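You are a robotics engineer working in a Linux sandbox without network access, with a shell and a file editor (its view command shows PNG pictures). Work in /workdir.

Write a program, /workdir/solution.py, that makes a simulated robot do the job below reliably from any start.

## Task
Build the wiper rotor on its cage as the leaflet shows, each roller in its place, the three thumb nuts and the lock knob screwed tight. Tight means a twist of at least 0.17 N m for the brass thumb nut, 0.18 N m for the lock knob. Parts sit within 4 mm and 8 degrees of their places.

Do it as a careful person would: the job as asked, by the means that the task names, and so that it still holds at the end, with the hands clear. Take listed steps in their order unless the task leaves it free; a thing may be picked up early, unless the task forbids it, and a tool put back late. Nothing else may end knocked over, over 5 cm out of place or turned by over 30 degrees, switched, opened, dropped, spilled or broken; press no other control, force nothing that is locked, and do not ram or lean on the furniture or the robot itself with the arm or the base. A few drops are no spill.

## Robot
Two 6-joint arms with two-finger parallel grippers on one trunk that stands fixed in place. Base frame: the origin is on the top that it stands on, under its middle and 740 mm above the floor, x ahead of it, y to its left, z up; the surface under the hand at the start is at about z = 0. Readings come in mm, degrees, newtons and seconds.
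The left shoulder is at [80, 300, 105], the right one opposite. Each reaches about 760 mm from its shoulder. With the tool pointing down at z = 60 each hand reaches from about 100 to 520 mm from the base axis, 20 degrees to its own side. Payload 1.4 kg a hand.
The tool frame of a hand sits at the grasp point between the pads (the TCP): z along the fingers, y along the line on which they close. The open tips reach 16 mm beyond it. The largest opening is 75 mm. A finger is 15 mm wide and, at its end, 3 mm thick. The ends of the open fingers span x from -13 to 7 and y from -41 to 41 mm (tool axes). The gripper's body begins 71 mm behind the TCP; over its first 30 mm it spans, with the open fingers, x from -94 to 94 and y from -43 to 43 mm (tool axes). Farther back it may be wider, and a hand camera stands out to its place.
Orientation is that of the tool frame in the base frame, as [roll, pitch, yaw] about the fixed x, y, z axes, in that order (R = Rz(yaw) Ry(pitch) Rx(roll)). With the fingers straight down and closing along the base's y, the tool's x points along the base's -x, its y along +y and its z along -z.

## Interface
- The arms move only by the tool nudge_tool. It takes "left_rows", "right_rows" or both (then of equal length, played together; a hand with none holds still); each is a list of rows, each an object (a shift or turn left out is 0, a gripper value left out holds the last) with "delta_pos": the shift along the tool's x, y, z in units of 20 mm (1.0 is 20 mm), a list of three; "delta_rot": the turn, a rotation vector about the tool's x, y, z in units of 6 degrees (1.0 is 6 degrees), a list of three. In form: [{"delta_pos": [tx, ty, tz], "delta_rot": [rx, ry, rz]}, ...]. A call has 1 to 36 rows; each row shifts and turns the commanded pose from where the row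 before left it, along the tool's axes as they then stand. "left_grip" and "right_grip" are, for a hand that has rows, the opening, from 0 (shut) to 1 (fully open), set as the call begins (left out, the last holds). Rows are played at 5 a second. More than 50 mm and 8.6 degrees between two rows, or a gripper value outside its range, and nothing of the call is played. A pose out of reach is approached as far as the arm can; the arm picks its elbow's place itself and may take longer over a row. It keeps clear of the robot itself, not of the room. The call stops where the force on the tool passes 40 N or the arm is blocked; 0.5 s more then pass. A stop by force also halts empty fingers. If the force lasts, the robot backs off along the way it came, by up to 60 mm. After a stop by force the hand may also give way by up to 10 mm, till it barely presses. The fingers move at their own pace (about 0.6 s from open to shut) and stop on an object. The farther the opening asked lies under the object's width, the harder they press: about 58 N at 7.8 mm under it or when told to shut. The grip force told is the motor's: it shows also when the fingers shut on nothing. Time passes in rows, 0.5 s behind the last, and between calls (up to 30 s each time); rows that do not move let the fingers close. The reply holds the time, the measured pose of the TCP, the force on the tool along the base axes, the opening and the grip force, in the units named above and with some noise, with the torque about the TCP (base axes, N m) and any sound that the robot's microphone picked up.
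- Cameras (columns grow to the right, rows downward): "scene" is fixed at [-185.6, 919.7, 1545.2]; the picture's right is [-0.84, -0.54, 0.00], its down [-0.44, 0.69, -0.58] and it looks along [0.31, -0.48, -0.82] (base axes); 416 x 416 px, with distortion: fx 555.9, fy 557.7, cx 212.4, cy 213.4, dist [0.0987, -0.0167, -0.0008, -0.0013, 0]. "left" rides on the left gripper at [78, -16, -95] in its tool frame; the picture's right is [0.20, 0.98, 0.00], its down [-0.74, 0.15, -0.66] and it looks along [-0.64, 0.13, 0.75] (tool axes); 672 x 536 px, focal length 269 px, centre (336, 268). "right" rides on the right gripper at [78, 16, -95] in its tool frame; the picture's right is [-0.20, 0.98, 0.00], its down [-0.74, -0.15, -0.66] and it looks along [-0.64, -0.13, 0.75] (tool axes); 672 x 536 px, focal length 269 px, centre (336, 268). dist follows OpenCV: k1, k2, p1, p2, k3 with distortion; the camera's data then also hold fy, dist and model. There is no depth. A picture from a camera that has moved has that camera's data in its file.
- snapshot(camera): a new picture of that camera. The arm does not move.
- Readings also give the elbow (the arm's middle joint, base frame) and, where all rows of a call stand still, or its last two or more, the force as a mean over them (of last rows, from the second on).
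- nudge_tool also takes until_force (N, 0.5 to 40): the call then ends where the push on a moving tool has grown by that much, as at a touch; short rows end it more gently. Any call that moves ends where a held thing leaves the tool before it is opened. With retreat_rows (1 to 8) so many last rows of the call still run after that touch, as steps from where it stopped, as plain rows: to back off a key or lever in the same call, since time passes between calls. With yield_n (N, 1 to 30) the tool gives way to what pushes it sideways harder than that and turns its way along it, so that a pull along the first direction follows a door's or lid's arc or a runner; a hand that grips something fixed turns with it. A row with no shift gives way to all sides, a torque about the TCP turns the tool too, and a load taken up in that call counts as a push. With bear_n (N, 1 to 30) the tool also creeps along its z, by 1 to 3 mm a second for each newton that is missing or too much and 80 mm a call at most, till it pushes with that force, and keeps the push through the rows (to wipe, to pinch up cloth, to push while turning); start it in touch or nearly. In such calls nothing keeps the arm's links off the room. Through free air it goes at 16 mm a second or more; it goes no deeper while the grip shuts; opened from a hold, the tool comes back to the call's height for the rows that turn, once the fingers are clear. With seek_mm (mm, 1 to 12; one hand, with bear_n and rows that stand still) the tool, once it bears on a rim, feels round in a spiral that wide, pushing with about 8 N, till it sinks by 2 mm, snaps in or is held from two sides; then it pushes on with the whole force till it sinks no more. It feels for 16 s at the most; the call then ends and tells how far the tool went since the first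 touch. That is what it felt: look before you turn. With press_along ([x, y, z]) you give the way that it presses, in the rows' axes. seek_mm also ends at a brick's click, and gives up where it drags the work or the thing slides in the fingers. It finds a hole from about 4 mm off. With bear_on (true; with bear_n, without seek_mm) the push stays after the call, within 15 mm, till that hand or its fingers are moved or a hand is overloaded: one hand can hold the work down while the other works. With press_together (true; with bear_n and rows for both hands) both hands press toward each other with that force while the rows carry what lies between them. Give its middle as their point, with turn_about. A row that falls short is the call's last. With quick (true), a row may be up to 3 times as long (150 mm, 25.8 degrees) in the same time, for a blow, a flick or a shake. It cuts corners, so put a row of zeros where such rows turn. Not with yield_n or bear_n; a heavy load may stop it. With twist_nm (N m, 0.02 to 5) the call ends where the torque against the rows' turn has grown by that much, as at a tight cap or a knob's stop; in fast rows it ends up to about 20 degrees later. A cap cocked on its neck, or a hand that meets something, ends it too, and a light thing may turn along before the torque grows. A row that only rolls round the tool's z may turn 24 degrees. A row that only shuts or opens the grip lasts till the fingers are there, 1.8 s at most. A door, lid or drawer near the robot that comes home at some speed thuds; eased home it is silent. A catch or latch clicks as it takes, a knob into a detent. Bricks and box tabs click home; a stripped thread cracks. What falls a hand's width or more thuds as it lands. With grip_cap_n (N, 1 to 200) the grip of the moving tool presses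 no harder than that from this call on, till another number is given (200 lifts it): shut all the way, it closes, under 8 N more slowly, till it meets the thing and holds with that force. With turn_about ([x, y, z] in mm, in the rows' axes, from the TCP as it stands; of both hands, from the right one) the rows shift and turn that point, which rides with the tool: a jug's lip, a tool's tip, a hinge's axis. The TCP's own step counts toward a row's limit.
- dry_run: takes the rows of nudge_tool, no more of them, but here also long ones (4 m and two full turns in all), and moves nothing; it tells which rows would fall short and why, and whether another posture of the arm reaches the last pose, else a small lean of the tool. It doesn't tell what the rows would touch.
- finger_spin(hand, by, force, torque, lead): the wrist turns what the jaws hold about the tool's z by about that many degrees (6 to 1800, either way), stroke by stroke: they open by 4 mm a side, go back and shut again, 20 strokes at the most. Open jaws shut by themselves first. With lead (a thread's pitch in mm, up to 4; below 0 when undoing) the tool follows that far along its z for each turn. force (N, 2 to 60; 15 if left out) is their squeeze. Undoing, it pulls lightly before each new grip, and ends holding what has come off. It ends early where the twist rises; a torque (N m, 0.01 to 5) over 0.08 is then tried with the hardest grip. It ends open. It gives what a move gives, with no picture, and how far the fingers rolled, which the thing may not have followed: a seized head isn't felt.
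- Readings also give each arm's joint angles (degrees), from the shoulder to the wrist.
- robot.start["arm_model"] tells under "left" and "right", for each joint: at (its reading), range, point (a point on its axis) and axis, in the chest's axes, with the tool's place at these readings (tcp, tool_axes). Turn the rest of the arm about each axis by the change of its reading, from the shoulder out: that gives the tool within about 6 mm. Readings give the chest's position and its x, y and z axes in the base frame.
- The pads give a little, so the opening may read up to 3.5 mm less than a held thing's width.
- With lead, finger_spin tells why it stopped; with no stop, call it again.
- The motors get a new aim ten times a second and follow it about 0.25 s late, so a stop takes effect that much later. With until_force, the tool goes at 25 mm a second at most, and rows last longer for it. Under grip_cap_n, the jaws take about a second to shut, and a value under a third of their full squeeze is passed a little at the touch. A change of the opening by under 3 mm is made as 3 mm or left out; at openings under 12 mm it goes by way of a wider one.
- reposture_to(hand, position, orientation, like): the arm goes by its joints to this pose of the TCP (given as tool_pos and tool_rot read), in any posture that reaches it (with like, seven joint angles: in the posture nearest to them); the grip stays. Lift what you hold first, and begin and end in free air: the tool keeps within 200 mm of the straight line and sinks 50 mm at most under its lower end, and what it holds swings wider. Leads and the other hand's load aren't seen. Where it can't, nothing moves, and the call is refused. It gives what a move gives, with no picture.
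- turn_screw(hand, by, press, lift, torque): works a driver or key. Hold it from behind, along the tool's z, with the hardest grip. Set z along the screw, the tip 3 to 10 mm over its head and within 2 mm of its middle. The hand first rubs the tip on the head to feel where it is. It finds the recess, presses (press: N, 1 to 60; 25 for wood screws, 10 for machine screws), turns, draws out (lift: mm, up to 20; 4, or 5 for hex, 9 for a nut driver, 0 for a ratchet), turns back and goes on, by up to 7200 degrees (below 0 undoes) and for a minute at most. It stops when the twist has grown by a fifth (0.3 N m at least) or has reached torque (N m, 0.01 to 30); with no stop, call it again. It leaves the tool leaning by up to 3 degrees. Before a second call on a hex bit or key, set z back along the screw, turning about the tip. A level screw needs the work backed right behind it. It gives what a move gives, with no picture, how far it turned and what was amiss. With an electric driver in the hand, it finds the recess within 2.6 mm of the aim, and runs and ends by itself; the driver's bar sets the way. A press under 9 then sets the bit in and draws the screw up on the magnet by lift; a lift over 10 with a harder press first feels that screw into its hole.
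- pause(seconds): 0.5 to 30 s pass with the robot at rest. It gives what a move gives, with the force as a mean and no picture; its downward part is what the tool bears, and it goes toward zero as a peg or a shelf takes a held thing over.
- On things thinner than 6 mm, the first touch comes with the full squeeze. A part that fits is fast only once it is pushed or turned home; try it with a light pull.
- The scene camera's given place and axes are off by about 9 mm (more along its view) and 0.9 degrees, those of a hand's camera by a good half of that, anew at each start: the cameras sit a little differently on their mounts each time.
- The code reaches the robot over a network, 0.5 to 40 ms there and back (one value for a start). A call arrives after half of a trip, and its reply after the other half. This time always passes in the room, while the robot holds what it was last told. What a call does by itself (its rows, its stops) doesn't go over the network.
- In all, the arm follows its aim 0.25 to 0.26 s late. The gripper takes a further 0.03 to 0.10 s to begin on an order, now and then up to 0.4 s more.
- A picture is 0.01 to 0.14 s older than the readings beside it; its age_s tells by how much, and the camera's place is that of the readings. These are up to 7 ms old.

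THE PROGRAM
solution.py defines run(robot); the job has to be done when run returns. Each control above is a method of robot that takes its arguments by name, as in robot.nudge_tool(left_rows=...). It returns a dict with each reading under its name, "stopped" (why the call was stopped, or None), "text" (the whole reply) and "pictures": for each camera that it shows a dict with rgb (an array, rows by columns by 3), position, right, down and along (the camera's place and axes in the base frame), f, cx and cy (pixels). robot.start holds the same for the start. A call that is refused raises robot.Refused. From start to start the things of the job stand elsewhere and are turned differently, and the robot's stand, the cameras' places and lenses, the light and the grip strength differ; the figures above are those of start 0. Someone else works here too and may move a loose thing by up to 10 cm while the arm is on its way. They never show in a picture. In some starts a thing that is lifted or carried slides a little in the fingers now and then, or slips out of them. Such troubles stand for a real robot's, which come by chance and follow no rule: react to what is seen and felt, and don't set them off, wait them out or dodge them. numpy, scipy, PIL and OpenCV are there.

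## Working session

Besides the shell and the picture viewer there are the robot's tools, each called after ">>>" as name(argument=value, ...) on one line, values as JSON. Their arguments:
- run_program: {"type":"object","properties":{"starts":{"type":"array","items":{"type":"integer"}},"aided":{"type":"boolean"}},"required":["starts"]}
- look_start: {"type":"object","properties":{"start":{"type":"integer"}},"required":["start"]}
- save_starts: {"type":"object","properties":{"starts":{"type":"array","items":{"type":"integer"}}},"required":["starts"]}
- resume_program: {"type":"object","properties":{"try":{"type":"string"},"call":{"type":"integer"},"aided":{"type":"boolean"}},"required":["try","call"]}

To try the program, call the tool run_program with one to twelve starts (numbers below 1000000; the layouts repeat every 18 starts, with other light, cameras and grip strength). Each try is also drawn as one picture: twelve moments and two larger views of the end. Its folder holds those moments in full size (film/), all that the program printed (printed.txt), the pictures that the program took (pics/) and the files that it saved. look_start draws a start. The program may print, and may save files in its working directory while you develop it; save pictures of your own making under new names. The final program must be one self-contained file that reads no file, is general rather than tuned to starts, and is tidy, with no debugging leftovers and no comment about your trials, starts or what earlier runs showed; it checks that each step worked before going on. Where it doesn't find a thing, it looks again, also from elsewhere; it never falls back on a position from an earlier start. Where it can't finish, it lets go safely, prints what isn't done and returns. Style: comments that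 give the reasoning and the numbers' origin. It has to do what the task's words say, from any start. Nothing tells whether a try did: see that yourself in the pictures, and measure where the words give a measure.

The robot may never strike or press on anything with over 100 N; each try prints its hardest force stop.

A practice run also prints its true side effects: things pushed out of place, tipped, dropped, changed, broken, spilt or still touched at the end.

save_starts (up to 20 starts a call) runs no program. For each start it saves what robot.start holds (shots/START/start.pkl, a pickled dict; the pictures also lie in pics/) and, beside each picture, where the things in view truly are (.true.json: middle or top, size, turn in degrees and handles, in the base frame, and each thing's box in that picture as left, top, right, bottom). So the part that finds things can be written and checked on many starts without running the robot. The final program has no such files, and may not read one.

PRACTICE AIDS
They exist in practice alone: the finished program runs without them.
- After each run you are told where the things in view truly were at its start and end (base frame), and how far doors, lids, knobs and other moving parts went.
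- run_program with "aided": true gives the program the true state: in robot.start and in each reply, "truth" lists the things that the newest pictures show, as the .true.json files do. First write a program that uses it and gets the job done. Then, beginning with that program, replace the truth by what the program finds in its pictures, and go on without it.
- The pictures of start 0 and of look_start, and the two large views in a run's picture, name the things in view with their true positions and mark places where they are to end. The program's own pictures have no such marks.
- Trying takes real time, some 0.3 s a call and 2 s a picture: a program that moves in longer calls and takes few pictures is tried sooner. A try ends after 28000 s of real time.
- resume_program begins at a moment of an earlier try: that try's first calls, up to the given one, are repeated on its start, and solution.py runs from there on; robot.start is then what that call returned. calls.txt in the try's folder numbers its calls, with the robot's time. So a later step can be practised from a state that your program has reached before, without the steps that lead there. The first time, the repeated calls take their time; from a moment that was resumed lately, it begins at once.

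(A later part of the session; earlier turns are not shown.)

>>> run_program(starts=[36,37,44,47,48,49,50,53], aided=true)

```text
start 36: the program ran to its end; ended at 1890 s after 710 calls; force stops 0; side effects: none; picture: runs/024_start36/film.png
truly, at the start (base frame, mm): long roller middle [256.0, 218.0, 21.0], turned 140.0 degrees; short roller middle [345.0, 316.0, 11.0], turned 153.0 degrees; medium roller middle [330.0, 409.0, 16.0], turned 103.0 degrees; long roller middle [301.0, 263.0, 21.0], turned -12.0 degrees; medium roller middle [132.0, 189.0, 16.0], turned 154.0 degrees; guide ring middle [394.0, -294.0, 15.0], turned -66.0 degrees; short roller middle [461.0, 159.0, 11.0], turned 16.0 degrees; medium roller middle [264.0, -26.0, 16.0], turned -12.0 degrees; short roller middle [461.0, 39.0, 11.0], turned 15.0 degrees; long roller middle [400.0, 37.0, 21.0], turned -132.0 degrees; drive spider middle [312.0, -516.0, 37.0], turned 174.0 degrees; spreader disc middle [163.0, -189.0, 7.0], turned -171.0 degrees; hex coupling middle [492.0, -68.0, 10.0], turned 35.0 degrees; brass thumb nut middle [578.0, -365.0, 7.0], turned 165.0 degrees; brass thumb nut middle [151.0, -309.0, 7.0], turned 162.0 degrees; lock knob middle [219.0, -341.0, 8.0], turned -20.0 degrees
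truly, at the end (base frame, mm): long roller middle [355.0, -104.0, 111.0], turned 95.0 degrees; short roller middle [355.0, -105.0, 143.0], turned 110.0 degrees; medium roller middle [355.0, -36.0, 106.0], turned 53.0 degrees; short roller middle [354.0, -35.0, 71.0], turned -9.0 degrees; long roller middle [415.0, -71.0, 133.0], turned -57.0 degrees; medium roller middle [355.0, -36.0, 138.0], turned -131.0 degrees; guide ring middle [374.0, -70.0, 86.0], turned 30.0 degrees; medium roller middle [415.0, -70.0, 66.0], turned -12.0 degrees; long roller middle [355.0, -105.0, 61.0], turned 131.0 degrees; short roller middle [415.0, -70.0, 101.0], turned -13.0 degrees; medium roller middle [415.0, -70.0, 34.0], turned 8.0 degrees; short roller middle [355.0, -105.0, 29.0], turned 32.0 degrees; long roller middle [355.0, -36.0, 39.0], turned -131.0 degrees; drive spider middle [384.0, -70.0, 193.0], turned -90.0 degrees; spreader disc middle [375.0, -69.0, 191.0], turned 142.0 degrees; hex coupling middle [375.0, -70.0, 207.0], turned 26.0 degrees
---------------------------------------------------------------------------------------------------------------------------------------------------------------------------------------------------------------------------------------------------------------------------------------------------------------------------------------------------------------------------------------------------------------------------------------------------------------------------------------------------------------------------------------------------------------------------------------------------------------------------------------------------------------------------------------------------------------------------------------------------------------------------------------------------------------------------------------------------------------------------------------------------------------------------------------------------------------------------------------------------------------------------------------------------------------------------------------------------------------------------------------------------------------------------------------------------------------------------------------------------------------------------------------------------------------------------------------------------------------------------------------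-----------------------------------------------------------------------------------------------------------------------------------------------------------------------------------------------------------------------------------------------------------------------------------------------------------------------------------------------------------------------------------------------------------------------------------------------------------------------------------------------------------------------------------------------------------------------------------------------------------------------------------------------------------------------------------------------------------------------------------------------------------------------------------------------------------------------------------------------------------------------------------------------------------------------------------------------------------------------------------------------------------------------------
172:SOUND thud
172:Trouble with the guide ring on the rods: the right arm was stopped: stopped in row 14 (right hand): the held thing left the tool; 
t 1890 wall 2990 cpu 171

start 37: the program ran to its end; ended at 1211 s after 517 calls; force stops 0; side effects: none; picture: runs/024_start37/film.png
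truly, at the start (base frame, mm): long roller middle [466.0, 21.0, 21.0], turned -30.0 degrees; short roller middle [317.0, 381.0, 11.0], turned 141.0 degrees; medium roller middle [160.0, 389.0, 16.0], turned -125.0 degrees; short roller middle [295.0, 257.0, 11.0], turned -47.0 degrees; long roller middle [419.0, 225.0, 21.0], turned -121.0 degrees; medium roller middle [272.0, -73.0, 16.0], turned 115.0 degrees; guide ring middle [421.0, -162.0, 16.0], turned -78.0 degrees; medium roller middle [439.0, 354.0, 16.0], turned 84.0 degrees; long roller middle [461.0, 212.0, 21.0], turned 9.0 degrees; short roller middle [206.0, 10.0, 11.0], turned -97.0 degrees; medium roller middle [334.0, 158.0, 16.0], turned -121.0 degrees; short roller middle [435.0, 466.0, 11.0], turned 117.0 degrees; long roller middle [401.0, 300.0, 21.0], turned 71.0 degrees; drive spider middle [265.0, -298.0, 37.0], turned 145.0 degrees; spreader disc middle [139.0, -68.0, 7.0], turned -118.0 degrees; hex coupling middle [221.0, -35.0, 10.0], turned 54.0 degrees
truly, at the end (base frame, mm): long roller middle [415.0, 30.0, 133.0], turned -93.0 degrees; medium roller middle [355.0, 64.0, 138.0], turned -125.0 degrees; short roller middle [415.0, 30.0, 101.0], turned -60.0 degrees; long roller middle [355.0, -4.0, 61.0], turned -139.0 degrees; guide ring middle [375.0, 31.0, 86.0], turned -90.0 degrees; medium roller middle [354.0, 65.0, 106.0], turned 36.0 degrees; long roller middle [355.0, -5.0, 111.0], turned -22.0 degrees; short roller middle [355.0, 65.0, 71.0], turned -66.0 degrees; short roller middle [355.0, -5.0, 143.0], turned 42.0 degrees; long roller middle [355.0, 65.0, 39.0], turned 35.0 degrees; drive spider middle [370.0, 22.0, 193.0], turned 149.0 degrees; spreader disc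 middle [139.0, -68.0, 7.0], turned -118.0 degrees; hex coupling middle [221.0, -35.0, 10.0], turned 54.0 degrees; brass thumb nut middle [510.0, -250.0, 7.0], turned 109.0 degrees; brass thumb nut middle [292.0, -418.0, 7.0], turned 92.0 degrees; brass thumb nut middle [415.0, 30.0, 169.0], turned 164.0 degrees
-------------------------------------------------------------------------------------------------------------------------------------------------------------------------------------------------------------------------------------------------------------------------------------------------------------------------------------------------------------------------------------------------------------------------------------------------------------------------------------------------------------------------------------------------------------------------------------------------------------------------------------------------------------------------------------------------------------------------------------------------------------------------------------------------------------------------------------------------------------------------------------------------------------------------------------------------------------------------------------------------------------------------------------------------------------------------------------------------------------------------------------------------------------------------------------------------------------------------------------------------------------------------------------------------------------------------------------------------------------------------------------------------------------------------------------------------------------------------------------------------------------------------------------------------------------------------------------------------------------------------------------------------------------------------------------------------------------------------------------------------------------------------------------------------------------------------------------------------------------------------------------------------------------------------------------------------------------------------------------------------------------------------------------------------------------------------------------------------------------------
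464:Trouble in screwing the thumb nut on the green rod: the fingers lost it
484:Trouble in screwing the thumb nut on the green rod: the fingers lost it
506:Trouble in screwing the thumb nut on the green rod: the fingers lost it
514:Trouble in screwing the thumb nut on the green rod: the fingers lost it
516:Gave up: the thumb nut on the green rod could not be screwed home.  Not done: the thumb nut on the green rod; the thumb nut on the
t 1211 wall 1679 cpu 147

start 44: the program ran to its end; ended at 3324 s after 1377 calls; force stops 0; side effects: none; picture: runs/024_start44/film.png
truly, at the start (base frame, mm): long roller middle [34.0, 87.0, 21.0], turned 115.0 degrees; short roller middle [234.0, 15.0, 11.0], turned -121.0 degrees; medium roller middle [9.0, 200.0, 16.0], turned -111.0 degrees; short roller middle [325.0, -66.0, 11.0], turned 3.0 degrees; long roller middle [367.0, 138.0, 21.0], turned 88.0 degrees; medium roller middle [174.0, 274.0, 16.0], turned 8.0 degrees; guide ring middle [355.0, -160.0, 16.0], turned -70.0 degrees; medium roller middle [184.0, -94.0, 16.0], turned -101.0 degrees; long roller middle [164.0, 65.0, 21.0], turned 149.0 degrees; short roller middle [290.0, 182.0, 11.0], turned -175.0 degrees; medium roller middle [555.0, -19.0, 16.0], turned 20.0 degrees; short roller middle [140.0, 146.0, 11.0], turned 139.0 degrees; long roller middle [386.0, 192.0, 21.0], turned -72.0 degrees; drive spider middle [94.0, -93.0, 37.0], turned -97.0 degrees; spreader disc middle [372.0, -297.0, 7.0], turned 177.0 degrees; hex coupling middle [215.0, 193.0, 10.0], turned 80.0 degrees
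truly, at the end (base frame, mm): long roller middle [365.0, 29.0, 133.0], turned 146.0 degrees; medium roller middle [305.0, 65.0, 138.0], turned -150.0 degrees; short roller middle [364.0, 30.0, 101.0], turned -41.0 degrees; long roller middle [305.0, 65.0, 39.0], turned 127.0 degrees; medium roller middle [365.0, 30.0, 66.0], turned 57.0 degrees; guide ring middle [325.0, 30.0, 86.0], turned -90.0 degrees; long roller middle [305.0, -4.0, 111.0], turned 134.0 degrees; medium roller middle [305.0, 65.0, 106.0], turned 50.0 degrees; short roller middle [305.0, -4.0, 143.0], turned 110.0 degrees; drive spider middle [334.0, 30.0, 193.0], turned -90.0 degrees; spreader disc middle [325.0, 30.0, 191.0], turned -144.0 degrees; hex coupling middle [325.0, 30.0, 207.0], turned 76.0 degrees; brass thumb nut middle [365.0, 30.0, 169.0], turned -40.0 degrees; brass thumb nut middle [305.0, 65.0, 169.0], turned -114.0 degrees; brass thumb nut middle [305.0, -5.0, 169.0], turned -2.0 degrees; lock knob middle [325.0, 30.0, 225.0], turned -150.0 degrees
-------------------------------------------------------------------------------------------------------------------------------------------------------------------------------------------------------------------------------------------------------------------------------------------------------------------------------------------------------------------------------------------------------------------------------------------------------------------------------------------------------------------------------------------------------------------------------------------------------------------------------------------------------------------------------------------------------------------------------------------------------------------------------------------------------------------------------------------------------------------------------------------------------------------------------------------------------------------------------------------------------------------------------------------------------------------------------------------------------------------------------------------------------------------------------------------------------------------------------------------------------------------------------------------------------------------------------------------------------------------------------------------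-------------------------------------------------------------------------------------------------------------------------------------------------------------------------------------------------------------------------------------------------------------------------------------------------------------------------------------------------------------------------------------------------------------------------------------------------------------------------------------------------------------------------------------------------------------------------------------------------------------------------------------------------------------------------------------------------------------------------------------------------------------------------------------------------------------------------------------------------------
174:Trouble with the guide ring on the rods: the fingers missed it
256:Trouble with the medium roller in layer 4 of the red rod: it is no longer where it was
597:Trouble in screwing the thumb nut on the yellow rod: the fingers lost it
617:Trouble in screwing the thumb nut on the yellow rod: the fingers lost it
t 3324 wall 6106 cpu 197

start 47: the program ran to its end; ended at 4630 s after 1959 calls; force stops 0; side effects: none; picture: runs/024_start47/film.png
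truly, at the start (base frame, mm): long roller middle [352.0, -43.0, 21.0], turned 132.0 degrees; short roller middle [277.0, -282.0, 11.0], turned -10.0 degrees; medium roller middle [374.0, 48.0, 16.0], turned -150.0 degrees; short roller middle [98.0, -42.0, 11.0], turned 99.0 degrees; long roller middle [396.0, 268.0, 21.0], turned -140.0 degrees; medium roller middle [374.0, 134.0, 16.0], turned -127.0 degrees; guide ring middle [418.0, -344.0, 16.0], turned -71.0 degrees; medium roller middle [226.0, 246.0, 16.0], turned -128.0 degrees; long roller middle [191.0, -149.0, 21.0], turned -100.0 degrees; short roller middle [254.0, -119.0, 11.0], turned 81.0 degrees; medium roller middle [63.0, -108.0, 16.0], turned -86.0 degrees; short roller middle [330.0, 174.0, 11.0], turned 39.0 degrees; long roller middle [300.0, 91.0, 21.0], turned 70.0 degrees; drive spider middle [267.0, -597.0, 37.0], turned -32.0 degrees; spreader disc middle [412.0, -532.0, 7.0], turned 45.0 degrees; hex coupling middle [278.0, -398.0, 10.0], turned -154.0 degrees
truly, at the end (base frame, mm): long roller middle [355.0, -135.0, 39.0], turned 125.0 degrees; short roller middle [355.0, -135.0, 71.0], turned 11.0 degrees; short roller middle [415.0, -170.0, 101.0], turned 54.0 degrees; long roller middle [415.0, -170.0, 133.0], turned -168.0 degrees; medium roller middle [415.0, -171.0, 66.0], turned -149.0 degrees; guide ring middle [375.0, -169.0, 86.0], turned -90.0 degrees; medium roller middle [355.0, -135.0, 138.0], turned -173.0 degrees; long roller middle [355.0, -204.0, 111.0], turned -115.0 degrees; short roller middle [355.0, -205.0, 29.0], turned 64.0 degrees; medium roller middle [355.0, -135.0, 106.0], turned -131.0 degrees; short roller middle [355.0, -204.0, 143.0], turned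 -7.0 degrees; drive spider middle [371.0, -161.0, 192.0], turned 30.0 degrees; spreader disc middle [376.0, -169.0, 191.0], turned 98.0 degrees; hex coupling middle [375.0, -170.0, 207.0], turned -168.0 degrees; brass thumb nut middle [355.0, -135.0, 169.0], turned 85.0 degrees; brass thumb nut middle [355.0, -205.0, 169.0], turned 32.0 degrees
------------------------------------------------------------------------------------------------------------------------------------------------------------------------------------------------------------------------------------------------------------------------------------------------------------------------------------------------------------------------------------------------------------------------------------------------------------------------------------------------------------------------------------------------------------------------------------------------------------------------------------------------------------------------------------------------------------------------------------------------------------------------------------------------------------------------------------------------------------------------------------------------------------------------------------------------------------------------------------------------------------------------------------------------------------------------------------------------------------------------------------------------------------------------------------------------------------------------------------------------------------------------------------------------------------------------------------------------------------------------------------------------------------------------------------------------------------------------------------------------------------------------------------------------------------------------------------------------------------------------------------------------------------------------------------------------------------------------------------------------------------------------------------------------------------------------------------------------------------------------------------------------------------------------------------------------------------------------------------------------------------------------------------------------------------------------------------------------------------------------------------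-------------------------------------------------------------------------------------------------------------------------------------------------------------------------------------------------------------------------------------------------------------------------------------------------------------------------------------
1199:Trouble with the lock knob on the shaft: the right arm would come too near the robot's body
t 4630 wall 8009 cpu 216

start 48: the program ran to its end; ended at 1995 s after 742 calls; force stops 0; side effects: none; picture: runs/024_start48/film.png
truly, at the start (base frame, mm): long roller middle [298.0, 27.0, 21.0], turned -81.0 degrees; short roller middle [231.0, 289.0, 11.0], turned 9.0 degrees; medium roller middle [228.0, -124.0, 16.0], turned 66.0 degrees; short roller middle [209.0, 39.0, 11.0], turned -22.0 degrees; long roller middle [366.0, 59.0, 21.0], turned 159.0 degrees; medium roller middle [369.0, 171.0, 16.0], turned -7.0 degrees; guide ring middle [418.0, -328.0, 11.0], turned -73.0 degrees; medium roller middle [185.0, -119.0, 16.0], turned 64.0 degrees; long roller middle [302.0, 209.0, 21.0], turned 6.0 degrees; short roller middle [171.0, -47.0, 11.0], turned -137.0 degrees; medium roller middle [249.0, 141.0, 16.0], turned -64.0 degrees; short roller middle [325.0, 155.0, 11.0], turned 85.0 degrees; long roller middle [338.0, -23.0, 21.0], turned 89.0 degrees; drive spider middle [225.0, -209.0, 37.0], turned -3.0 degrees; spreader disc middle [-6.0, -211.0, 7.0], turned 120.0 degrees; hex coupling middle [418.0, -184.0, 10.0], turned -173.0 degrees
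truly, at the end (base frame, mm): long roller middle [305.0, -155.0, 61.0], turned -109.0 degrees; short roller middle [305.0, -155.0, 143.0], turned -37.0 degrees; short roller middle [305.0, -154.0, 29.0], turned -29.0 degrees; long roller middle [305.0, -154.0, 111.0], turned 149.0 degrees; medium roller middle [305.0, -85.0, 138.0], turned 113.0 degrees; guide ring middle [325.0, -119.0, 86.0], turned -90.0 degrees; medium roller middle [365.0, -120.0, 66.0], turned 53.0 degrees; long roller middle [364.0, -120.0, 133.0], turned -26.0 degrees; short roller middle [305.0, -86.0, 71.0], turned -168.0 degrees; medium roller middle [304.0, -85.0, 106.0], turned -94.0 degrees; short roller middle [365.0, -120.0, 101.0], turned 69.0 degrees; long roller middle [305.0, -85.0, 39.0], turned 124.0 degrees; drive spider middle [320.0, -111.0, 192.0], turned 30.0 degrees; spreader disc middle [326.0, -119.0, 191.0], turned 71.0 degrees; hex coupling middle [325.0, -119.0, 207.0], turned -95.0 degrees; brass thumb nut middle [305.0, -155.0, 169.0], turned 37.0 degrees
t asked; th
[737 1984s] test 0.25 -4.37 28.0
[741 1990s] seen 0.96 -5.12
------------------------------------------------------------------------------------------------------------------------------------------------------------------------------------------------------------------------------------------------------------------------------------------------------------------------------------------------------------------------------------------------------------------------------------------------------------------------------------------------------------------------------------------------------------------------------------------------------------------------------------------------------------------------------------------------------------------------------------------------------------------------------------------------------------------------------------------------------------------------------------------------------------------------------------------------------------------------------------------------------------------------------------------------------------------------------------------------------------------------------------------------------------------------------------------------------------------------------------------------------------------------------------------------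------------------------------------------------------------------------------------------------------------------------------------------------------------------------------------------------------------------------------------------------------------------------------------------------------------------------------------------------------------------------------------------------------------------------------------------------------------------------------------------------------------------------------------------------------------------------------------------------------------------------------------------------------------------------------------------------------------------------------------------------------------------------------------------------------------------------------------------------------------------------------------------------------------------------------------------------------------------------------------------------------------------------------------------------------------------------------------------------------------------------------------------------------------------------------------------------

t 1995 wall 3204 cpu 213

start 49: the program ran to its end; ended at 1844 s after 670 calls; force stops 0; side effects: none; picture: runs/024_start49/film.png
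truly, at the start (base frame, mm): long roller middle [417.0, 98.0, 21.0], turned -59.0 degrees; short roller middle [163.0, -194.0, 11.0], turned 92.0 degrees; medium roller middle [272.0, 102.0, 16.0], turned 69.0 degrees; short roller middle [409.0, 248.0, 11.0], turned -108.0 degrees; long roller middle [532.0, -103.0, 21.0], turned 83.0 degrees; medium roller middle [244.0, -31.0, 16.0], turned 95.0 degrees; guide ring middle [477.0, -361.0, 11.0], turned -86.0 degrees; medium roller middle [351.0, -10.0, 16.0], turned -79.0 degrees; long roller middle [475.0, -40.0, 21.0], turned 169.0 degrees; short roller middle [413.0, -37.0, 11.0], turned -70.0 degrees; medium roller middle [535.0, -219.0, 16.0], turned -88.0 degrees; short roller middle [426.0, 51.0, 11.0], turned 142.0 degrees; long roller middle [487.0, -100.0, 21.0], turned 66.0 degrees; drive spider middle [589.0, -493.0, 37.0], turned -113.0 degrees; spreader disc middle [166.0, -332.0, 7.0], turned -162.0 degrees; hex coupling middle [244.0, -400.0, 10.0], turned 13.0 degrees
truly, at the end (base frame, mm): long roller middle [354.0, -205.0, 61.0], turned -96.0 degrees; short roller middle [415.0, -170.0, 101.0], turned 32.0 degrees; medium roller middle [415.0, -170.0, 34.0], turned 39.0 degrees; short roller middle [355.0, -204.0, 143.0], turned -134.0 degrees; long roller middle [415.0, -170.0, 133.0], turned 98.0 degrees; medium roller middle [356.0, -135.0, 106.0], turned 56.0 degrees; guide ring middle [375.0, -170.0, 86.0], turned -90.0 degrees; medium roller middle [416.0, -170.0, 66.0], turned -94.0 degrees; long roller middle [355.0, -205.0, 111.0], turned 168.0 degrees; short roller middle [355.0, -205.0, 29.0], turned -79.0 degrees; medium roller middle [355.0, -135.0, 138.0], turned -87.0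 degrees; short roller middle [355.0, -135.0, 71.0], turned 104.0 degrees; long roller middle [356.0, -136.0, 39.0], turned 103.0 degrees; drive spider middle [385.0, -169.0, 193.0], turned -90.0 degrees; spreader disc middle [375.0, -169.0, 191.0], turned 179.0 degrees; hex coupling middle [375.0, -170.0, 207.0], turned 85.0 degrees
------------------------------------------------------------------------------------------------------------------------------------------------------------------------------------------------------------------------------------------------------------------------------------------------------------------------------------------------------------------------------------------------------------------------------------------------------------------------------------------------------------------------------------------------------------------------------------------------------------------------------------------------------------------------------------------------------------------------------------------------------------------------------------------------------------------------------------------------------------------------------------------------------------------------------------------------------------------------------------------------------------------------------------------------------------------------------------------------------------------------------------------------------------------------------------------------------------------------------------------------------------------------------------------------------------------------------------------------------------------------------------------------------------------------------------------------------------------------------------------------------------------------------------------------------------------------------------------------------------------------------------------------------------------------------------------------------------------------------------------------------------------------------------------------------------------------------------------------------------------------------------------------------------------------------------------------------------------------------------------------------------------------------------------------------------------------------------------------------------------------------------------------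------------------------------------------------------------------------------------------------------------------------------------------------------------------------------------------------------------------
547:Trouble with the spreader disc on the shaft: the right arm would come too near the robot's body
548:Trouble with the spreader disc on the shaft: the right arm would come too near the robot's body
t 1844 wall 2963 cpu 243

start 50: the program ran to its end; ended at 1333 s after 554 calls; force stops 0; side effects: none; picture: runs/024_start50/film.png
truly, at the start (base frame, mm): long roller middle [354.0, 431.0, 21.0], turned -59.0 degrees; short roller middle [459.0, 73.0, 11.0], turned -147.0 degrees; medium roller middle [477.0, 224.0, 16.0], turned -47.0 degrees; short roller middle [317.0, 268.0, 11.0], turned 117.0 degrees; long roller middle [215.0, 343.0, 21.0], turned -84.0 degrees; medium roller middle [528.0, -92.0, 16.0], turned 28.0 degrees; guide ring middle [405.0, -210.0, 16.0], turned -70.0 degrees; medium roller middle [342.0, 158.0, 16.0], turned -65.0 degrees; long roller middle [213.0, 162.0, 21.0], turned -81.0 degrees; short roller middle [460.0, 300.0, 11.0], turned 27.0 degrees; medium roller middle [399.0, 335.0, 16.0], turned 146.0 degrees; short roller middle [537.0, 43.0, 11.0], turned 90.0 degrees; long roller middle [492.0, -40.0, 21.0], turned -4.0 degrees; drive spider middle [128.0, -23.0, 37.0], turned 131.0 degrees; spreader disc middle [360.0, -350.0, 7.0], turned -23.0 degrees; hex coupling middle [518.0, -304.0, 10.0], turned 44.0 degrees
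truly, at the end (base frame, mm): long roller middle [355.0, -55.0, 111.0], turned -131.0 degrees; short roller middle [355.0, -55.0, 29.0], turned -118.0 degrees; medium roller middle [355.0, 14.0, 106.0], turned -76.0 degrees; short roller middle [415.0, -20.0, 101.0], turned 87.0 degrees; long roller middle [415.0, -20.0, 133.0], turned -173.0 degrees; medium roller middle [415.0, -20.0, 66.0], turned 40.0 degrees; guide ring middle [375.0, -20.0, 86.0], turned -90.0 degrees; long roller middle [355.0, -55.0, 61.0], turned -125.0 degrees; short roller middle [355.0, 15.0, 71.0], turned -19.0 degrees; medium roller middle [355.0, 14.0, 138.0], turned 102.0 degrees; short roller middle [355.0, -55.0, 143.0], turned 29.0 degrees; long roller middle [355.0, 14.0, 39.0], turned -10.0 degrees; drive spider middle [370.0, -29.0, 193.0], turned 150.0 degrees; spreader disc middle [360.0, -350.0, 7.0], turned -23.0 degrees; hex coupling middle [518.0, -304.0, 10.0], turned 44.0 degrees; brass thumb nut middle [415.0, -20.0, 169.0], turned -133.0 degrees
--------------------------------------------------------------------------------------------------------------------------------------------------------------------------------------------------------------------------------------------------------------------------------------------------------------------------------------------------------------------------------------------------------------------------------------------------------------------------------------------------------------------------------------------------------------------------------------------------------------------------------------------------------------------------------------------------------------------------------------------------------------------------------------------------------------------------------------------------------------------------------------------------------------------------------------------------------------------------------------------------------------------------------------------------------------------------------------------------------------------------------------------------------------------------------------------------------------------------------------------------------------------------------------------------------------------------------------------------------------------------------------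-----------------------------------------------------------------------------------------------------------------------------------------------------------------------------------------------------------------------------------------------------------------------------------------------------------------------------------------------------------------------------------------------------------------------------------------
119:Trouble with the short roller in layer 2 of the red rod: it is no longer where it was
469:Trouble with the thumb nut on the red rod: the left arm would come too near the robot's body
470:Trouble with the thumb nut on the red rod: the left arm would come too near the robot's body
525:Trouble in screwing the thumb nut on the red rod: the fingers lost it
533:Trouble in screwing the thumb nut on the red rod: the fingers lost it
543:Trouble in screwing the thumb nut on the red rod: the fingers lost it
551:Trouble in screwing the thumb nut on the red rod: the fingers lost it
553:Gave up: the thumb nut on the red rod could not be screwed home.  Not done: the thumb nut on the red rod; the thumb nut on the yel
t 1333 wall 1861 cpu 143

start 53: the program ran to its end; ended at 1944 s after 733 calls; force stops 0; side effects: none; picture: runs/024_start53/film.png
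truly, at the start (base frame, mm): long roller middle [480.0, 117.0, 21.0], turned 116.0 degrees; short roller middle [286.0, 47.0, 11.0], turned 111.0 degrees; medium roller middle [515.0, -188.0, 16.0], turned 10.0 degrees; short roller middle [351.0, -114.0, 11.0], turned 21.0 degrees; long roller middle [161.0, -109.0, 21.0], turned 151.0 degrees; medium roller middle [403.0, -114.0, 16.0], turned 98.0 degrees; guide ring middle [535.0, -373.0, 4.0], turned -77.0 degrees; medium roller middle [256.0, 105.0, 16.0], turned 32.0 degrees; long roller middle [354.0, 15.0, 21.0], turned 33.0 degrees; short roller middle [371.0, 130.0, 11.0], turned 154.0 degrees; medium roller middle [93.0, -76.0, 16.0], turned -145.0 degrees; short roller middle [450.0, -175.0, 11.0], turned 45.0 degrees; long roller middle [464.0, -256.0, 21.0], turned -58.0 degrees; drive spider middle [555.0, -508.0, 37.0], turned 84.0 degrees; spreader disc middle [112.0, -451.0, 7.0], turned 104.0 degrees; hex coupling middle [300.0, -141.0, 10.0], turned 1.0 degrees
truly, at the end (base frame, mm): long roller middle [355.0, -305.0, 111.0], turned 69.0 degrees; short roller middle [355.0, -235.0, 71.0], turned 66.0 degrees; medium roller middle [355.0, -235.0, 138.0], turned 39.0 degrees; short roller middle [354.0, -304.0, 29.0], turned -12.0 degrees; long roller middle [355.0, -305.0, 61.0], turned 102.0 degrees; medium roller middle [415.0, -270.0, 34.0], turned 102.0 degrees; guide ring middle [375.0, -270.0, 86.0], turned -90.0 degrees; medium roller middle [415.0, -270.0, 66.0], turned 2.0 degrees; long roller middle [356.0, -236.0, 39.0], turned 5.0 degrees; short roller middle [415.0, -270.0, 101.0], turned 94.0 degrees; medium roller middle [355.0, -236.0, 106.0], turned 154.0 degrees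; short roller middle [355.0, -304.0, 143.0], turned 135.0 degrees; long roller middle [415.0, -270.0, 133.0], turned -132.0 degrees; drive spider middle [370.0, -278.0, 192.0], turned 150.0 degrees; spreader disc middle [375.0, -270.0, 191.0], turned 86.0 degrees; hex coupling middle [375.0, -270.0, 207.0], turned -36.0 degrees
-----------------------------------------------------------------------------------------------------------------------------------------------------------------------------------------------------------------------------------------------------------------------------------------------------------------------------------------------------------------------------------------------------------------------------------------------------------------------------------------------------------------------------------------------------------------------------------------------------------------------------------------------------------------------------------------------------------------------------------------------------------------------------------------------------------------------------------------------------------------------------------------------------------------------------------------------------------------------------------------------------------------------------------------------------------------------------------------------------------------------------------------------------------------------------------------------------------------------------------------------------------------------------------------------------------------------------------------------------------------------------------------------------------------------------------------------------------------------------------------------------------------------------------------------------------------------------------------------------------------------------------------------------------------------------------------------------------------------------------------------------------------------------------------
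522:Trouble with the thumb nut on the yellow rod: the right arm would come too near the robot's body
533:Trouble with the thumb nut on the yellow rod: seen from close by, it is out of reach in this way
537:Trouble with the thumb nut on the yellow rod: the right arm would come too near the robot's body
538:Trouble with the thumb nut on the yellow rod: the left arm would come too near the robot's body
539:Trouble with the thumb nut on the yellow rod: the left arm would come too near the robot's body
540:Trouble with the thumb nut on the yellow rod: the left arm would come too near the robot's body
551:SOUND thud
551:Trouble with the thumb nut on the yellow rod: the left arm was stopped: stopped in row 21 (left hand): the held thing left the too
t 1944 wall 3059 cpu 208
```

```bash
cd /workdir && for s in 37 50; do echo == $s; grep -v '^-----' runs/024_start$s/printed.txt | awk -F'[][ ]' '$2>=425 || /^!!/' | cut -c1-190 | head -70; done
```

```text
== 37
[430 996s] [ 0.2 -0.4  0.1] stroke 39 1685 163.21 gap 20.4 tz 0.03 None
[440 1019s] [ 1.  -0.1 -0.1] stroke 39 1882 162.8 gap 20.8 tz 0.05 None
[450 1041s] [-0.4  0.4  0.9] stroke 39 2078 162.8 gap 20.2 tz 0.02 None
[454 1049s] [-0.9  0.6 -0.2] stroke 16 2133 162.8 gap 20.8 tz -0.03 stopped in row 5 (right hand): the torque grew by the amount asked; th
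[456 1054s] test 0.16 -4.84 20.6
[458 1057s] [-1.4  0.3  0.7] stroke 4 2143 162.8 gap 20.4 tz -0.16 stopped in row 5 (right hand): the torque grew by the amount asked; th
[460 1062s] test 0.16 -5.37 20.8
!![464 1070s] Trouble in screwing the thumb nut on the green rod: the fingers lost it
[466 1073s] seen 0.84 -6.27
[466 1073s] stroke right 68 108 55.0
[470 1090s] [0.2 0.3 2.3] stroke 38 38 162.8 gap 20.4 tz 0.12 None
[472 1095s] [ 0.9 -0.8  1.2] stroke 39 77 162.8 gap 20.4 tz 0.23 None
[474 1099s] [ 0.8 -0.4  0.6] stroke 38 116 162.8 gap 20.4 tz 0.19 None
[478 1107s] [ 0.5 -0.2  0.7] stroke 19 173 162.8 gap 20.4 tz -0.03 stopped in row 6 (right hand): the torque grew by the amount asked; th
[480 1112s] test 0.21 -4.73 20.6
!![484 1120s] Trouble in screwing the thumb nut on the green rod: the fingers lost it
[486 1123s] seen 0.9 -6.4
[486 1123s] stroke right 68 108 55.0
[490 1143s] [ 0.1 -0.5 -0.4] stroke 38 38 162.8 gap 20.6 tz 0.15 None
[492 1147s] [ 0.5  0.1 -0.7] stroke 39 77 162.8 gap 20.6 tz 0.17 None
[494 1151s] [ 0.4 -0.4 -0.6] stroke 39 116 162.8 gap 20.6 tz 0.18 None
[500 1163s] [ 1.3 -0.6  0.3] stroke 0 202 162.8 gap 20.8 tz -0.02 stopped in row 3 (right hand): the torque grew by the amount asked; th
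[502 1168s] test 0.23 -5.18 20.6
!![506 1176s] Trouble in screwing the thumb nut on the green rod: the fingers lost it
[508 1180s] seen 0.88 -6.25
[508 1180s] stroke right 68 108 55.0
!![514 1201s] Trouble in screwing the thumb nut on the green rod: the fingers lost it
[516 1205s] seen 0.89 -6.31
!![516 1205s] Gave up: the thumb nut on the green rod could not be screwed home.  Not done: the thumb nut on the green rod; the thumb nut on the red rod; the thumb nut on the yellow rod; the
464:Trouble in screwing the thumb nut on the green rod: the fingers lost it
484:Trouble in screwing the thumb nut on the green rod: the fingers lost it
506:Trouble in screwing the thumb nut on the green rod: the fingers lost it
514:Trouble in screwing the thumb nut on the green rod: the fingers lost it
516:Gave up: the thumb nut on the green rod could not be screwed home.  Not done: the thumb nut on the green rod; the thumb nut on the
t 1211 wall 1679 cpu 147
== 50
!![119 312s] Trouble with the short roller in layer 2 of the red rod: it is no longer where it was
[431 976s] [ 0.6  0.6 -2.1] stroke 39 2050 162.8 gap 20.8 tz 0.04 None
[441 998s] [-0.2  1.2  1.1] stroke 39 2246 162.8 gap 20.6 tz 0.1 None
[443 1001s] [-0.8  0.3 -0.7] stroke 18 2263 162.8 gap 20.2 tz -0.04 stopped in row 5 (left hand): the torque grew by the amount asked; the
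[445 1006s] test 0.17 -5.02 20.6
[447 1010s] [ 2.1 -0.7 -2.5] stroke 20 2283 162.8 gap 20.3 tz -0.04 stopped in row 6 (left hand): the torque grew by the amount asked; the
[449 1015s] test 0.18 -5.15 20.6
[451 1020s] [ 2.1  0.1 -1.7] stroke 39 2322 162.8 gap 20.6 tz 0.15 None
[453 1023s] [ 0.7  0.7 -1.1] stroke 2 2332 162.8 gap 20.8 tz -0.05 stopped in row 4 (left hand): the torque grew by the amount asked; the
[455 1028s] test 0.15 -5.19 20.5
[457 1032s] [ 1.8  0.3 -2. ] stroke 22 2355 162.8 gap 20.3 tz -0.06 stopped in row 7 (left hand): the torque grew by the amount asked; the
[459 1038s] test 0.19 -5.04 20.5
[461 1041s] [ 1.7 -0.2 -2.6] stroke 2 2365 162.8 gap 20.8 tz -0.1 stopped in row 4 (left hand): the torque grew by the amount asked; the
[463 1046s] test 0.2 -5.06 20.5
[467 1052s] seen 0.95 -6.86
[467 1052s] MARK the thumb nut on the red rod
[467 1052s] way left 1.83 30.0 0.0 [ 137.26 -197.4     0.43] None
!![469 1055s] Trouble with the thumb nut on the red rod: the left arm would come too near the robot's body
[469 1055s] way left -0.34 30.0 0.0 [ 137.26 -197.4     0.43] None
!![470 1055s] Trouble with the thumb nut on the red rod: the left arm would come too near the robot's body
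[470 1055s] way left -1.13 30.0 0.0 [ 137.26 -197.4     0.43] None
[473 1064s] pick fit thumb nut 0.93 1.0 [-0.85 -0.04 -0.2   0.    0.    0.  ]
[477 1070s] shut 20.8 [-1.04  0.7  -2.82] [ 0.28 -1.2   0.32] None
[480 1078s] gauge 0.97 0.97 [-0.67  0.45  0.7  -0.06 -0.61 -0.  ] [ 0.68 -0.12 -0.34 -0.05  0.01  0.01]
[482 1082s] lower -10.5 [ 0.28  0.04 -5.81 -0.19 -0.49  0.19] [ 0.8 -0.9  2.1]
[483 1082s] gauge 0.91 0.91 [-0.45  0.25  0.18  0.2  -0.27  0.  ] [ 0.61  0.02 -0.85 -0.16 -0.01  0.05]
[483 1082s] on the stud [ 0.49  0.24 -0.84 -0.15 -0.77  0.25]
[487 1088s] seen 0.91 -0.58
[487 1088s] stroke left -116 24 42.0
[491 1104s] [2.1 2.9 0.3] stroke 140 140 167.53 gap 20.6 tz 0.05 None
[501 1150s] [0.7 0.1 0.2] stroke 140 838 165.6 gap 20.6 tz 0.07 None
[511 1195s] [-0.4 -0.4  0.2] stroke 140 1537 163.65 gap 20.3 tz 0.04 None
[521 1240s] [ 0.3 -0.1  1.1] stroke 139 2234 162.8 gap 20.6 tz 0.41 None
!![525 1250s] Trouble in screwing the thumb nut on the red rod: the fingers lost it
[527 1253s] seen 0.93 -6.74
[527 1253s] stroke left -116 24 42.0
!![533 1270s] Trouble in screwing the thumb nut on the red rod: the fingers lost it
[535 1273s] seen 0.93 -6.73
[535 1273s] stroke left -116 24 42.0
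[539 1292s] [ 0.6  1.8 -0.5] stroke 138 138 162.8 gap 20.5 tz 0.53 None
!![543 1304s] Trouble in screwing the thumb nut on the red rod: the fingers lost it
[545 1307s] seen 0.92 -6.8
[545 1307s] stroke left -116 24 42.0
!![551 1324s] Trouble in screwing the thumb nut on the red rod: the fingers lost it
[553 1327s] seen 0.93 -6.76
!![553 1327s] Gave up: the thumb nut on the red rod could not be screwed home.  Not done: the thumb nut on the red rod; the thumb nut on the yellow rod; the spreader disc on the shaft; the h
119:Trouble with the short roller in layer 2 of the red rod: it is no longer where it was
469:Trouble with the thumb nut on the red rod: the left arm would come too near the robot's body
470:Trouble with the thumb nut on the red rod: the left arm would come too near the robot's body
525:Trouble in screwing the thumb nut on the red rod: the fingers lost it
533:Trouble in screwing the thumb nut on the red rod: the fingers lost it
543:Trouble in screwing the thumb nut on the red rod: the fingers lost it
551:Trouble in screwing the thumb nut on the red rod: the fingers lost it
553:Gave up: the thumb nut on the red rod could not be screwed home.  Not done: the thumb nut on the red rod; the thumb nut on the yel
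t 1333 wall 1861 cpu 143
```

```bash
cd /workdir && for s in 47; do echo == $s; grep -v '^-----' runs/024_start$s/printed.txt | awk -F'[][ ]' '$2>=425 && $2<=900' | cut -c1-170 | head -110; done
```

```text
== 47
[427 1018s] seen 0.77 -6.77
[427 1018s] MARK the thumb nut on the red rod
[427 1018s] way right 2.98 30.0 0.0 [ 518.51 -476.27    0.67] None
[429 1024s] pick fit thumb nut 0.88 1.0 [ 0.28 -1.25 -0.28 -0.   -0.   -0.  ]
[432 1029s] shut 20.4 [-0.76  0.69 -0.85] [-1.08  0.1   0.23] None
[436 1044s] gauge 0.79 0.79 [-1.1  -0.34  1.18 -0.56  2.12  0.01] [ 0.53 -0.23 -0.95  0.16 -0.   -0.  ]
[438 1048s] lower -10.5 [ 0.62  0.19 -0.65  0.89 -1.31 -0.13] [-1.7 -1.4  3.8]
[440 1053s] lower -10.5 [ 1.59 -0.56 -6.09  0.25 -0.87 -0.35] [ 0.4 -1.   2.5]
[441 1053s] gauge 0.75 0.75 [-0.07  0.11  0.4  -0.11 -0.11 -0.  ] [ 0.69  0.02 -1.22  0.1  -0.02 -0.03]
[441 1053s] on the stud [ 2.25 -0.39 -1.35  0.24 -0.99 -0.38]
[445 1059s] seen 0.81 -1.35
[445 1059s] stroke left -108 0 55.0
[450 1088s] [1.8 1.4 0.8] stroke 108 108 166.85 gap 20.7 tz 0.01 None
[460 1126s] [-0.6  0.5 -0.3] stroke 107 643 165.37 gap 20.5 tz -0.0 None
[470 1164s] [-0.6 -0.7  0.2] stroke 107 1179 163.88 gap 20.4 tz 0.04 None
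[480 1201s] [ 0.8 -0.7  1.1] stroke 107 1715 162.8 gap 20.2 tz 0.05 None
[490 1239s] [-0.7 -0.8 -1.1] stroke 107 2250 162.8 gap 20.2 tz 0.21 None
[494 1254s] test 0.23 -4.59 20.7
[498 1267s] test 0.23 -4.81 20.6
[500 1274s] [-0.5 -0.5 -0.1] stroke 107 2570 162.8 gap 20.4 tz 0.13 None
[502 1281s] test 0.29 -4.51 20.6
[506 1287s] seen 0.94 -6.8
[506 1287s] MARK the thumb nut on the yellow rod
[506 1287s] way right 1.41 30.0 0.0 [ 294.74 -355.81    0.26] None
[509 1301s] pick fit thumb nut 0.85 1.0 [ 1.83 -0.89 -0.23  0.   -0.   -0.  ]
[512 1306s] shut 20.7 [ 0.77  0.29 -0.73] [ 0.27  0.06 -0.14] None
[515 1314s] gauge 0.8 0.8 [-0.57 -0.48  1.61  0.65 -1.05 -0.  ] [-0.45 -0.27 -0.97  0.07 -0.11 -0.1 ]
[517 1318s] lower -10.5 [ 1.26 -0.51 -5.82 -0.07 -1.29 -0.29] [-0.6 -0.7 -0.3]
[518 1318s] gauge 0.81 0.81 [ 0.33  0.36  0.86 -0.08 -0.17 -0.  ] [-0.5   0.13 -0.78  0.13 -0.26  0.01]
[518 1318s] on the stud [ 1.37  0.14  0.32 -0.01 -1.71 -0.28]
[522 1323s] seen 0.86 -1.03
[522 1323s] stroke right -52 88 55.0
[526 1335s] [-2.7  0.4 -0.8] stroke 0 10 167.44 gap 28.7 tz -0.0 row 18 steps farther than a row can; nothing moved
[528 1341s] test 0.01 -6.96 20.4
[530 1344s] [-1.5 -0.6 -0.3] stroke 0 20 167.41 gap 29.4 tz -0.0 row 18 steps farther than a row can; nothing moved
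[532 1351s] test 0.07 -6.83 20.7
[534 1354s] [-0.9  0.   0.5] stroke 0 30 167.39 gap 28.7 tz -0.0 row 18 steps farther than a row can; nothing moved
[536 1360s] test 0.03 -6.51 20.4
[538 1363s] [-0.5  0.2 -0.3] stroke 0 40 167.36 gap 29.3 tz -0.02 row 18 steps farther than a row can; nothing moved
[540 1369s] test 0.05 -6.67 20.7
[542 1372s] [-0.7  0.1  0.4] stroke 0 50 167.33 gap 28.7 tz -0.04 row 18 steps farther than a row can; nothing moved
[544 1379s] test 0.06 -6.64 20.2
[546 1382s] [-0.5 -0.1  0.4] stroke 0 60 167.3 gap 29.1 tz -0.01 row 18 steps farther than a row can; nothing moved
[548 1388s] test 0.04 -6.99 20.7
[550 1391s] [-1.4  1.8 -0.1] stroke 0 70 167.28 gap 28.7 tz -0.04 row 18 steps farther than a row can; nothing moved
[552 1398s] test 0.04 -6.52 20.4
[554 1401s] [-1.3 -1.3  1.9] stroke 0 80 167.25 gap 29.3 tz 0.01 row 18 steps farther than a row can; nothing moved
[556 1407s] test 0.02 -6.81 20.7
[558 1410s] [0.6 1.1 1.1] stroke 0 90 167.22 gap 28.7 tz 0.0 row 18 steps farther than a row can; nothing moved
[560 1416s] test 0.01 -6.79 20.4
[562 1419s] [-0.8 -0.1  0.1] stroke 0 100 167.19 gap 29.4 tz -0.02 row 18 steps farther than a row can; nothing moved
[564 1426s] test 0.01 -6.85 20.7
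[566 1429s] [-0.1  0.7 -0.3] stroke 0 110 167.16 gap 28.7 tz -0.02 row 18 steps farther than a row can; nothing moved
[568 1435s] test 0.01 -6.73 20.4
[570 1438s] [-0.5  0.4  0.4] stroke 0 120 167.14 gap 29.4 tz -0.01 row 18 steps farther than a row can; nothing moved
[572 1445s] test 0.01 -6.63 20.6
[574 1448s] [0.1 0.3 0.7] stroke 0 130 167.11 gap 28.6 tz -0.04 row 18 steps farther than a row can; nothing moved
[576 1454s] test 0.04 -6.89 20.5
[578 1457s] [-0.4  0.3 -0.3] stroke 0 140 167.08 gap 28.5 tz -0.03 row 18 steps farther than a row can; nothing moved
[580 1463s] test 0.01 -6.66 20.4
[582 1466s] [-1.   0.5  1.3] stroke 0 150 167.05 gap 29.4 tz 0.05 row 18 steps farther than a row can; nothing moved
[584 1473s] test 0.04 -6.98 20.6
[586 1476s] [-1.1 -0.3  1.4] stroke 0 160 167.03 gap 28.6 tz -0.07 row 18 steps farther than a row can; nothing moved
[588 1482s] test -0.0 -6.89 20.4
[590 1485s] [0.7 1.  1.1] stroke 0 170 167.0 gap 29.3 tz -0.02 row 18 steps farther than a row can; nothing moved
[592 1492s] test 0.02 -6.75 20.7
[594 1495s] [ 0.2  0.  -0.1] stroke 0 180 166.97 gap 28.7 tz 0.02 row 18 steps farther than a row can; nothing moved
[596 1501s] test 0.04 -7.19 20.2
[598 1504s] [-1.6  0.6  0.4] stroke 0 190 166.94 gap 29.1 tz -0.02 row 18 steps farther than a row can; nothing moved
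[600 1511s] test 0.03 -6.81 20.7
[602 1514s] [-1.7  1.2  1.4] stroke 0 200 166.91 gap 28.7 tz -0.05 row 18 steps farther than a row can; nothing moved
[604 1520s] test 0.02 -6.79 20.2
[606 1523s] [-0.2  0.4 -0. ] stroke 0 210 166.89 gap 29.1 tz -0.02 row 18 steps farther than a row can; nothing moved
[608 1530s] test 0.03 -7.31 20.7
[610 1532s] [-1.6  1.   0.5] stroke 0 220 166.86 gap 28.7 tz -0.04 row 18 steps farther than a row can; nothing moved
[612 1539s] test 0.02 -6.51 20.4
[614 1542s] [ 0.6 -0.5  0.3] stroke 0 230 166.83 gap 29.3 tz -0.04 row 18 steps farther than a row can; nothing moved
[616 1548s] test -0.0 -7.03 20.7
[618 1551s] [-1.3 -0.  -0.2] stroke 0 240 166.8 gap 28.7 tz -0.0 row 18 steps farther than a row can; nothing moved
[620 1558s] test 0.02 -6.45 20.4
[622 1561s] [-0.5  0.1  0.5] stroke 0 250 166.78 gap 29.4 tz -0.0 row 18 steps farther than a row can; nothing moved
[624 1567s] test -0.01 -7.21 20.6
[626 1570s] [-1.   0.8  0.9] stroke 0 260 166.75 gap 28.6 tz -0.03 row 18 steps farther than a row can; nothing moved
[628 1576s] test 0.02 -6.93 20.5
[630 1579s] [ 0.2 -0.1  2. ] stroke 0 270 166.72 gap 29.5 tz -0.0 row 18 steps farther than a row can; nothing moved
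[632 1586s] test 0.03 -6.66 20.6
[634 1589s] [-0.7  1.3 -0.1] stroke 0 280 166.69 gap 28.6 tz 0.0 row 18 steps farther than a row can; nothing moved
[636 1595s] test 0.05 -6.61 20.6
[638 1598s] [-0.7  0.3  0.1] stroke 0 290 166.66 gap 28.6 tz 0.01 row 18 steps farther than a row can; nothing moved
[640 1605s] test 0.04 -6.64 20.4
[642 1608s] [-0.2 -0.3  0.4] stroke 0 300 166.64 gap 29.4 tz -0.02 row 18 steps farther than a row can; nothing moved
[644 1614s] test 0.07 -6.51 20.7
[646 1617s] [-1.8  1.1  1.1] stroke 0 310 166.61 gap 28.7 tz 0.04 row 18 steps farther than a row can; nothing moved
[648 1623s] test 0.02 -6.73 20.4
[650 1626s] [0.3 0.2 1.5] stroke 0 320 166.58 gap 29.3 tz -0.01 row 18 steps farther than a row can; nothing moved
[652 1633s] test 0.01 -6.68 20.7
[654 1636s] [-0.3 -0.5  0.4] stroke 0 330 166.55 gap 28.7 tz 0.0 row 18 steps farther than a row can; nothing moved
[656 1642s] test -0.01 -6.68 20.2
[658 1645s] [-0.4  1.1  0.5] stroke 0 340 166.53 gap 29.1 tz -0.01 row 18 steps farther than a row can; nothing moved
[660 1652s] test 0.01 -6.85 20.7
[662 1654s] [-1.6  0.6  0. ] stroke 0 350 166.5 gap 28.7 tz -0.02 row 18 steps farther than a row can; nothing moved
[664 1661s] test 0.02 -6.65 20.2
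[666 1664s] [-0.6 -0.6  0.9] stroke 0 360 166.47 gap 29.1 tz -0.04 row 18 steps farther than a row can; nothing moved
[668 1670s] test 0.02 -6.91 20.7
[670 1673s] [-0.1  0.3  0.1] stroke 0 370 166.44 gap 28.7 tz -0.04 row 18 steps farther than a row can; nothing moved
[672 1680s] test 0.06 -7.17 20.4
[674 1683s] [-0.7  0.7  1.1] stroke 0 380 166.41 gap 29.3 tz 0.03 row 18 steps farther than a row can; nothing moved
[676 1689s] test 0.04 -6.99 20.7
[678 1692s] [-0.4  1.3  0.5] stroke 0 390 166.39 gap 28.7 tz -0.0 row 18 steps farther than a row can; nothing moved
[680 1699s] test 0.03 -6.61 20.4
```

```bash
cd /workdir && ls runs/024_start37 && sed -n '452,466p;508,515p' runs/024_start37/calls.txt | cut -c1-420; echo; sed -n '519,545p' runs/024_start50/calls.txt | cut -c1-420
```

```text
calls.txt
film
film.png
log.pkl
pics
printed.txt
solution.py
452 1045.0 s nudge_tool
453 1047.0 s nudge_tool
454 1048.7 s nudge_tool
455 1049.8 s nudge_tool
456 1053.8 s nudge_tool
457 1055.7 s nudge_tool
458 1057.0 s nudge_tool
459 1058.4 s nudge_tool
460 1062.3 s nudge_tool
461 1064.1 s nudge_tool
462 1066.7 s nudge_tool
463 1068.3 s nudge_tool
464 1069.6 s nudge_tool
465 1073.4 s nudge_tool
466 1073.4 s snapshot
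508 1180.2 s snapshot
509 1193.1 s nudge_tool
510 1194.6 s nudge_tool
511 1196.3 s nudge_tool
512 1198.4 s nudge_tool
513 1200.0 s nudge_tool
514 1201.3 s nudge_tool
515 1205.1 s nudge_tool

519 1231.4 s nudge_tool
520 1235.7 s nudge_tool
521 1240.5 s nudge_tool
522 1244.8 s nudge_tool
523 1247.7 s nudge_tool
524 1248.8 s nudge_tool
525 1250.1 s nudge_tool
526 1253.1 s nudge_tool
527 1253.1 s snapshot
528 1260.3 s nudge_tool
529 1261.9 s nudge_tool
530 1264.6 s nudge_tool
531 1267.0 s nudge_tool
532 1269.0 s nudge_tool
533 1270.3 s nudge_tool
534 1273.3 s nudge_tool
535 1273.3 s snapshot
536 1281.3 s nudge_tool
537 1282.8 s nudge_tool
538 1285.5 s nudge_tool
539 1291.6 s nudge_tool
540 1295.9 s nudge_tool
541 1300.6 s nudge_tool
542 1302.5 s nudge_tool
543 1303.8 s nudge_tool
544 1306.9 s nudge_tool
545 1306.9 s snapshot
```

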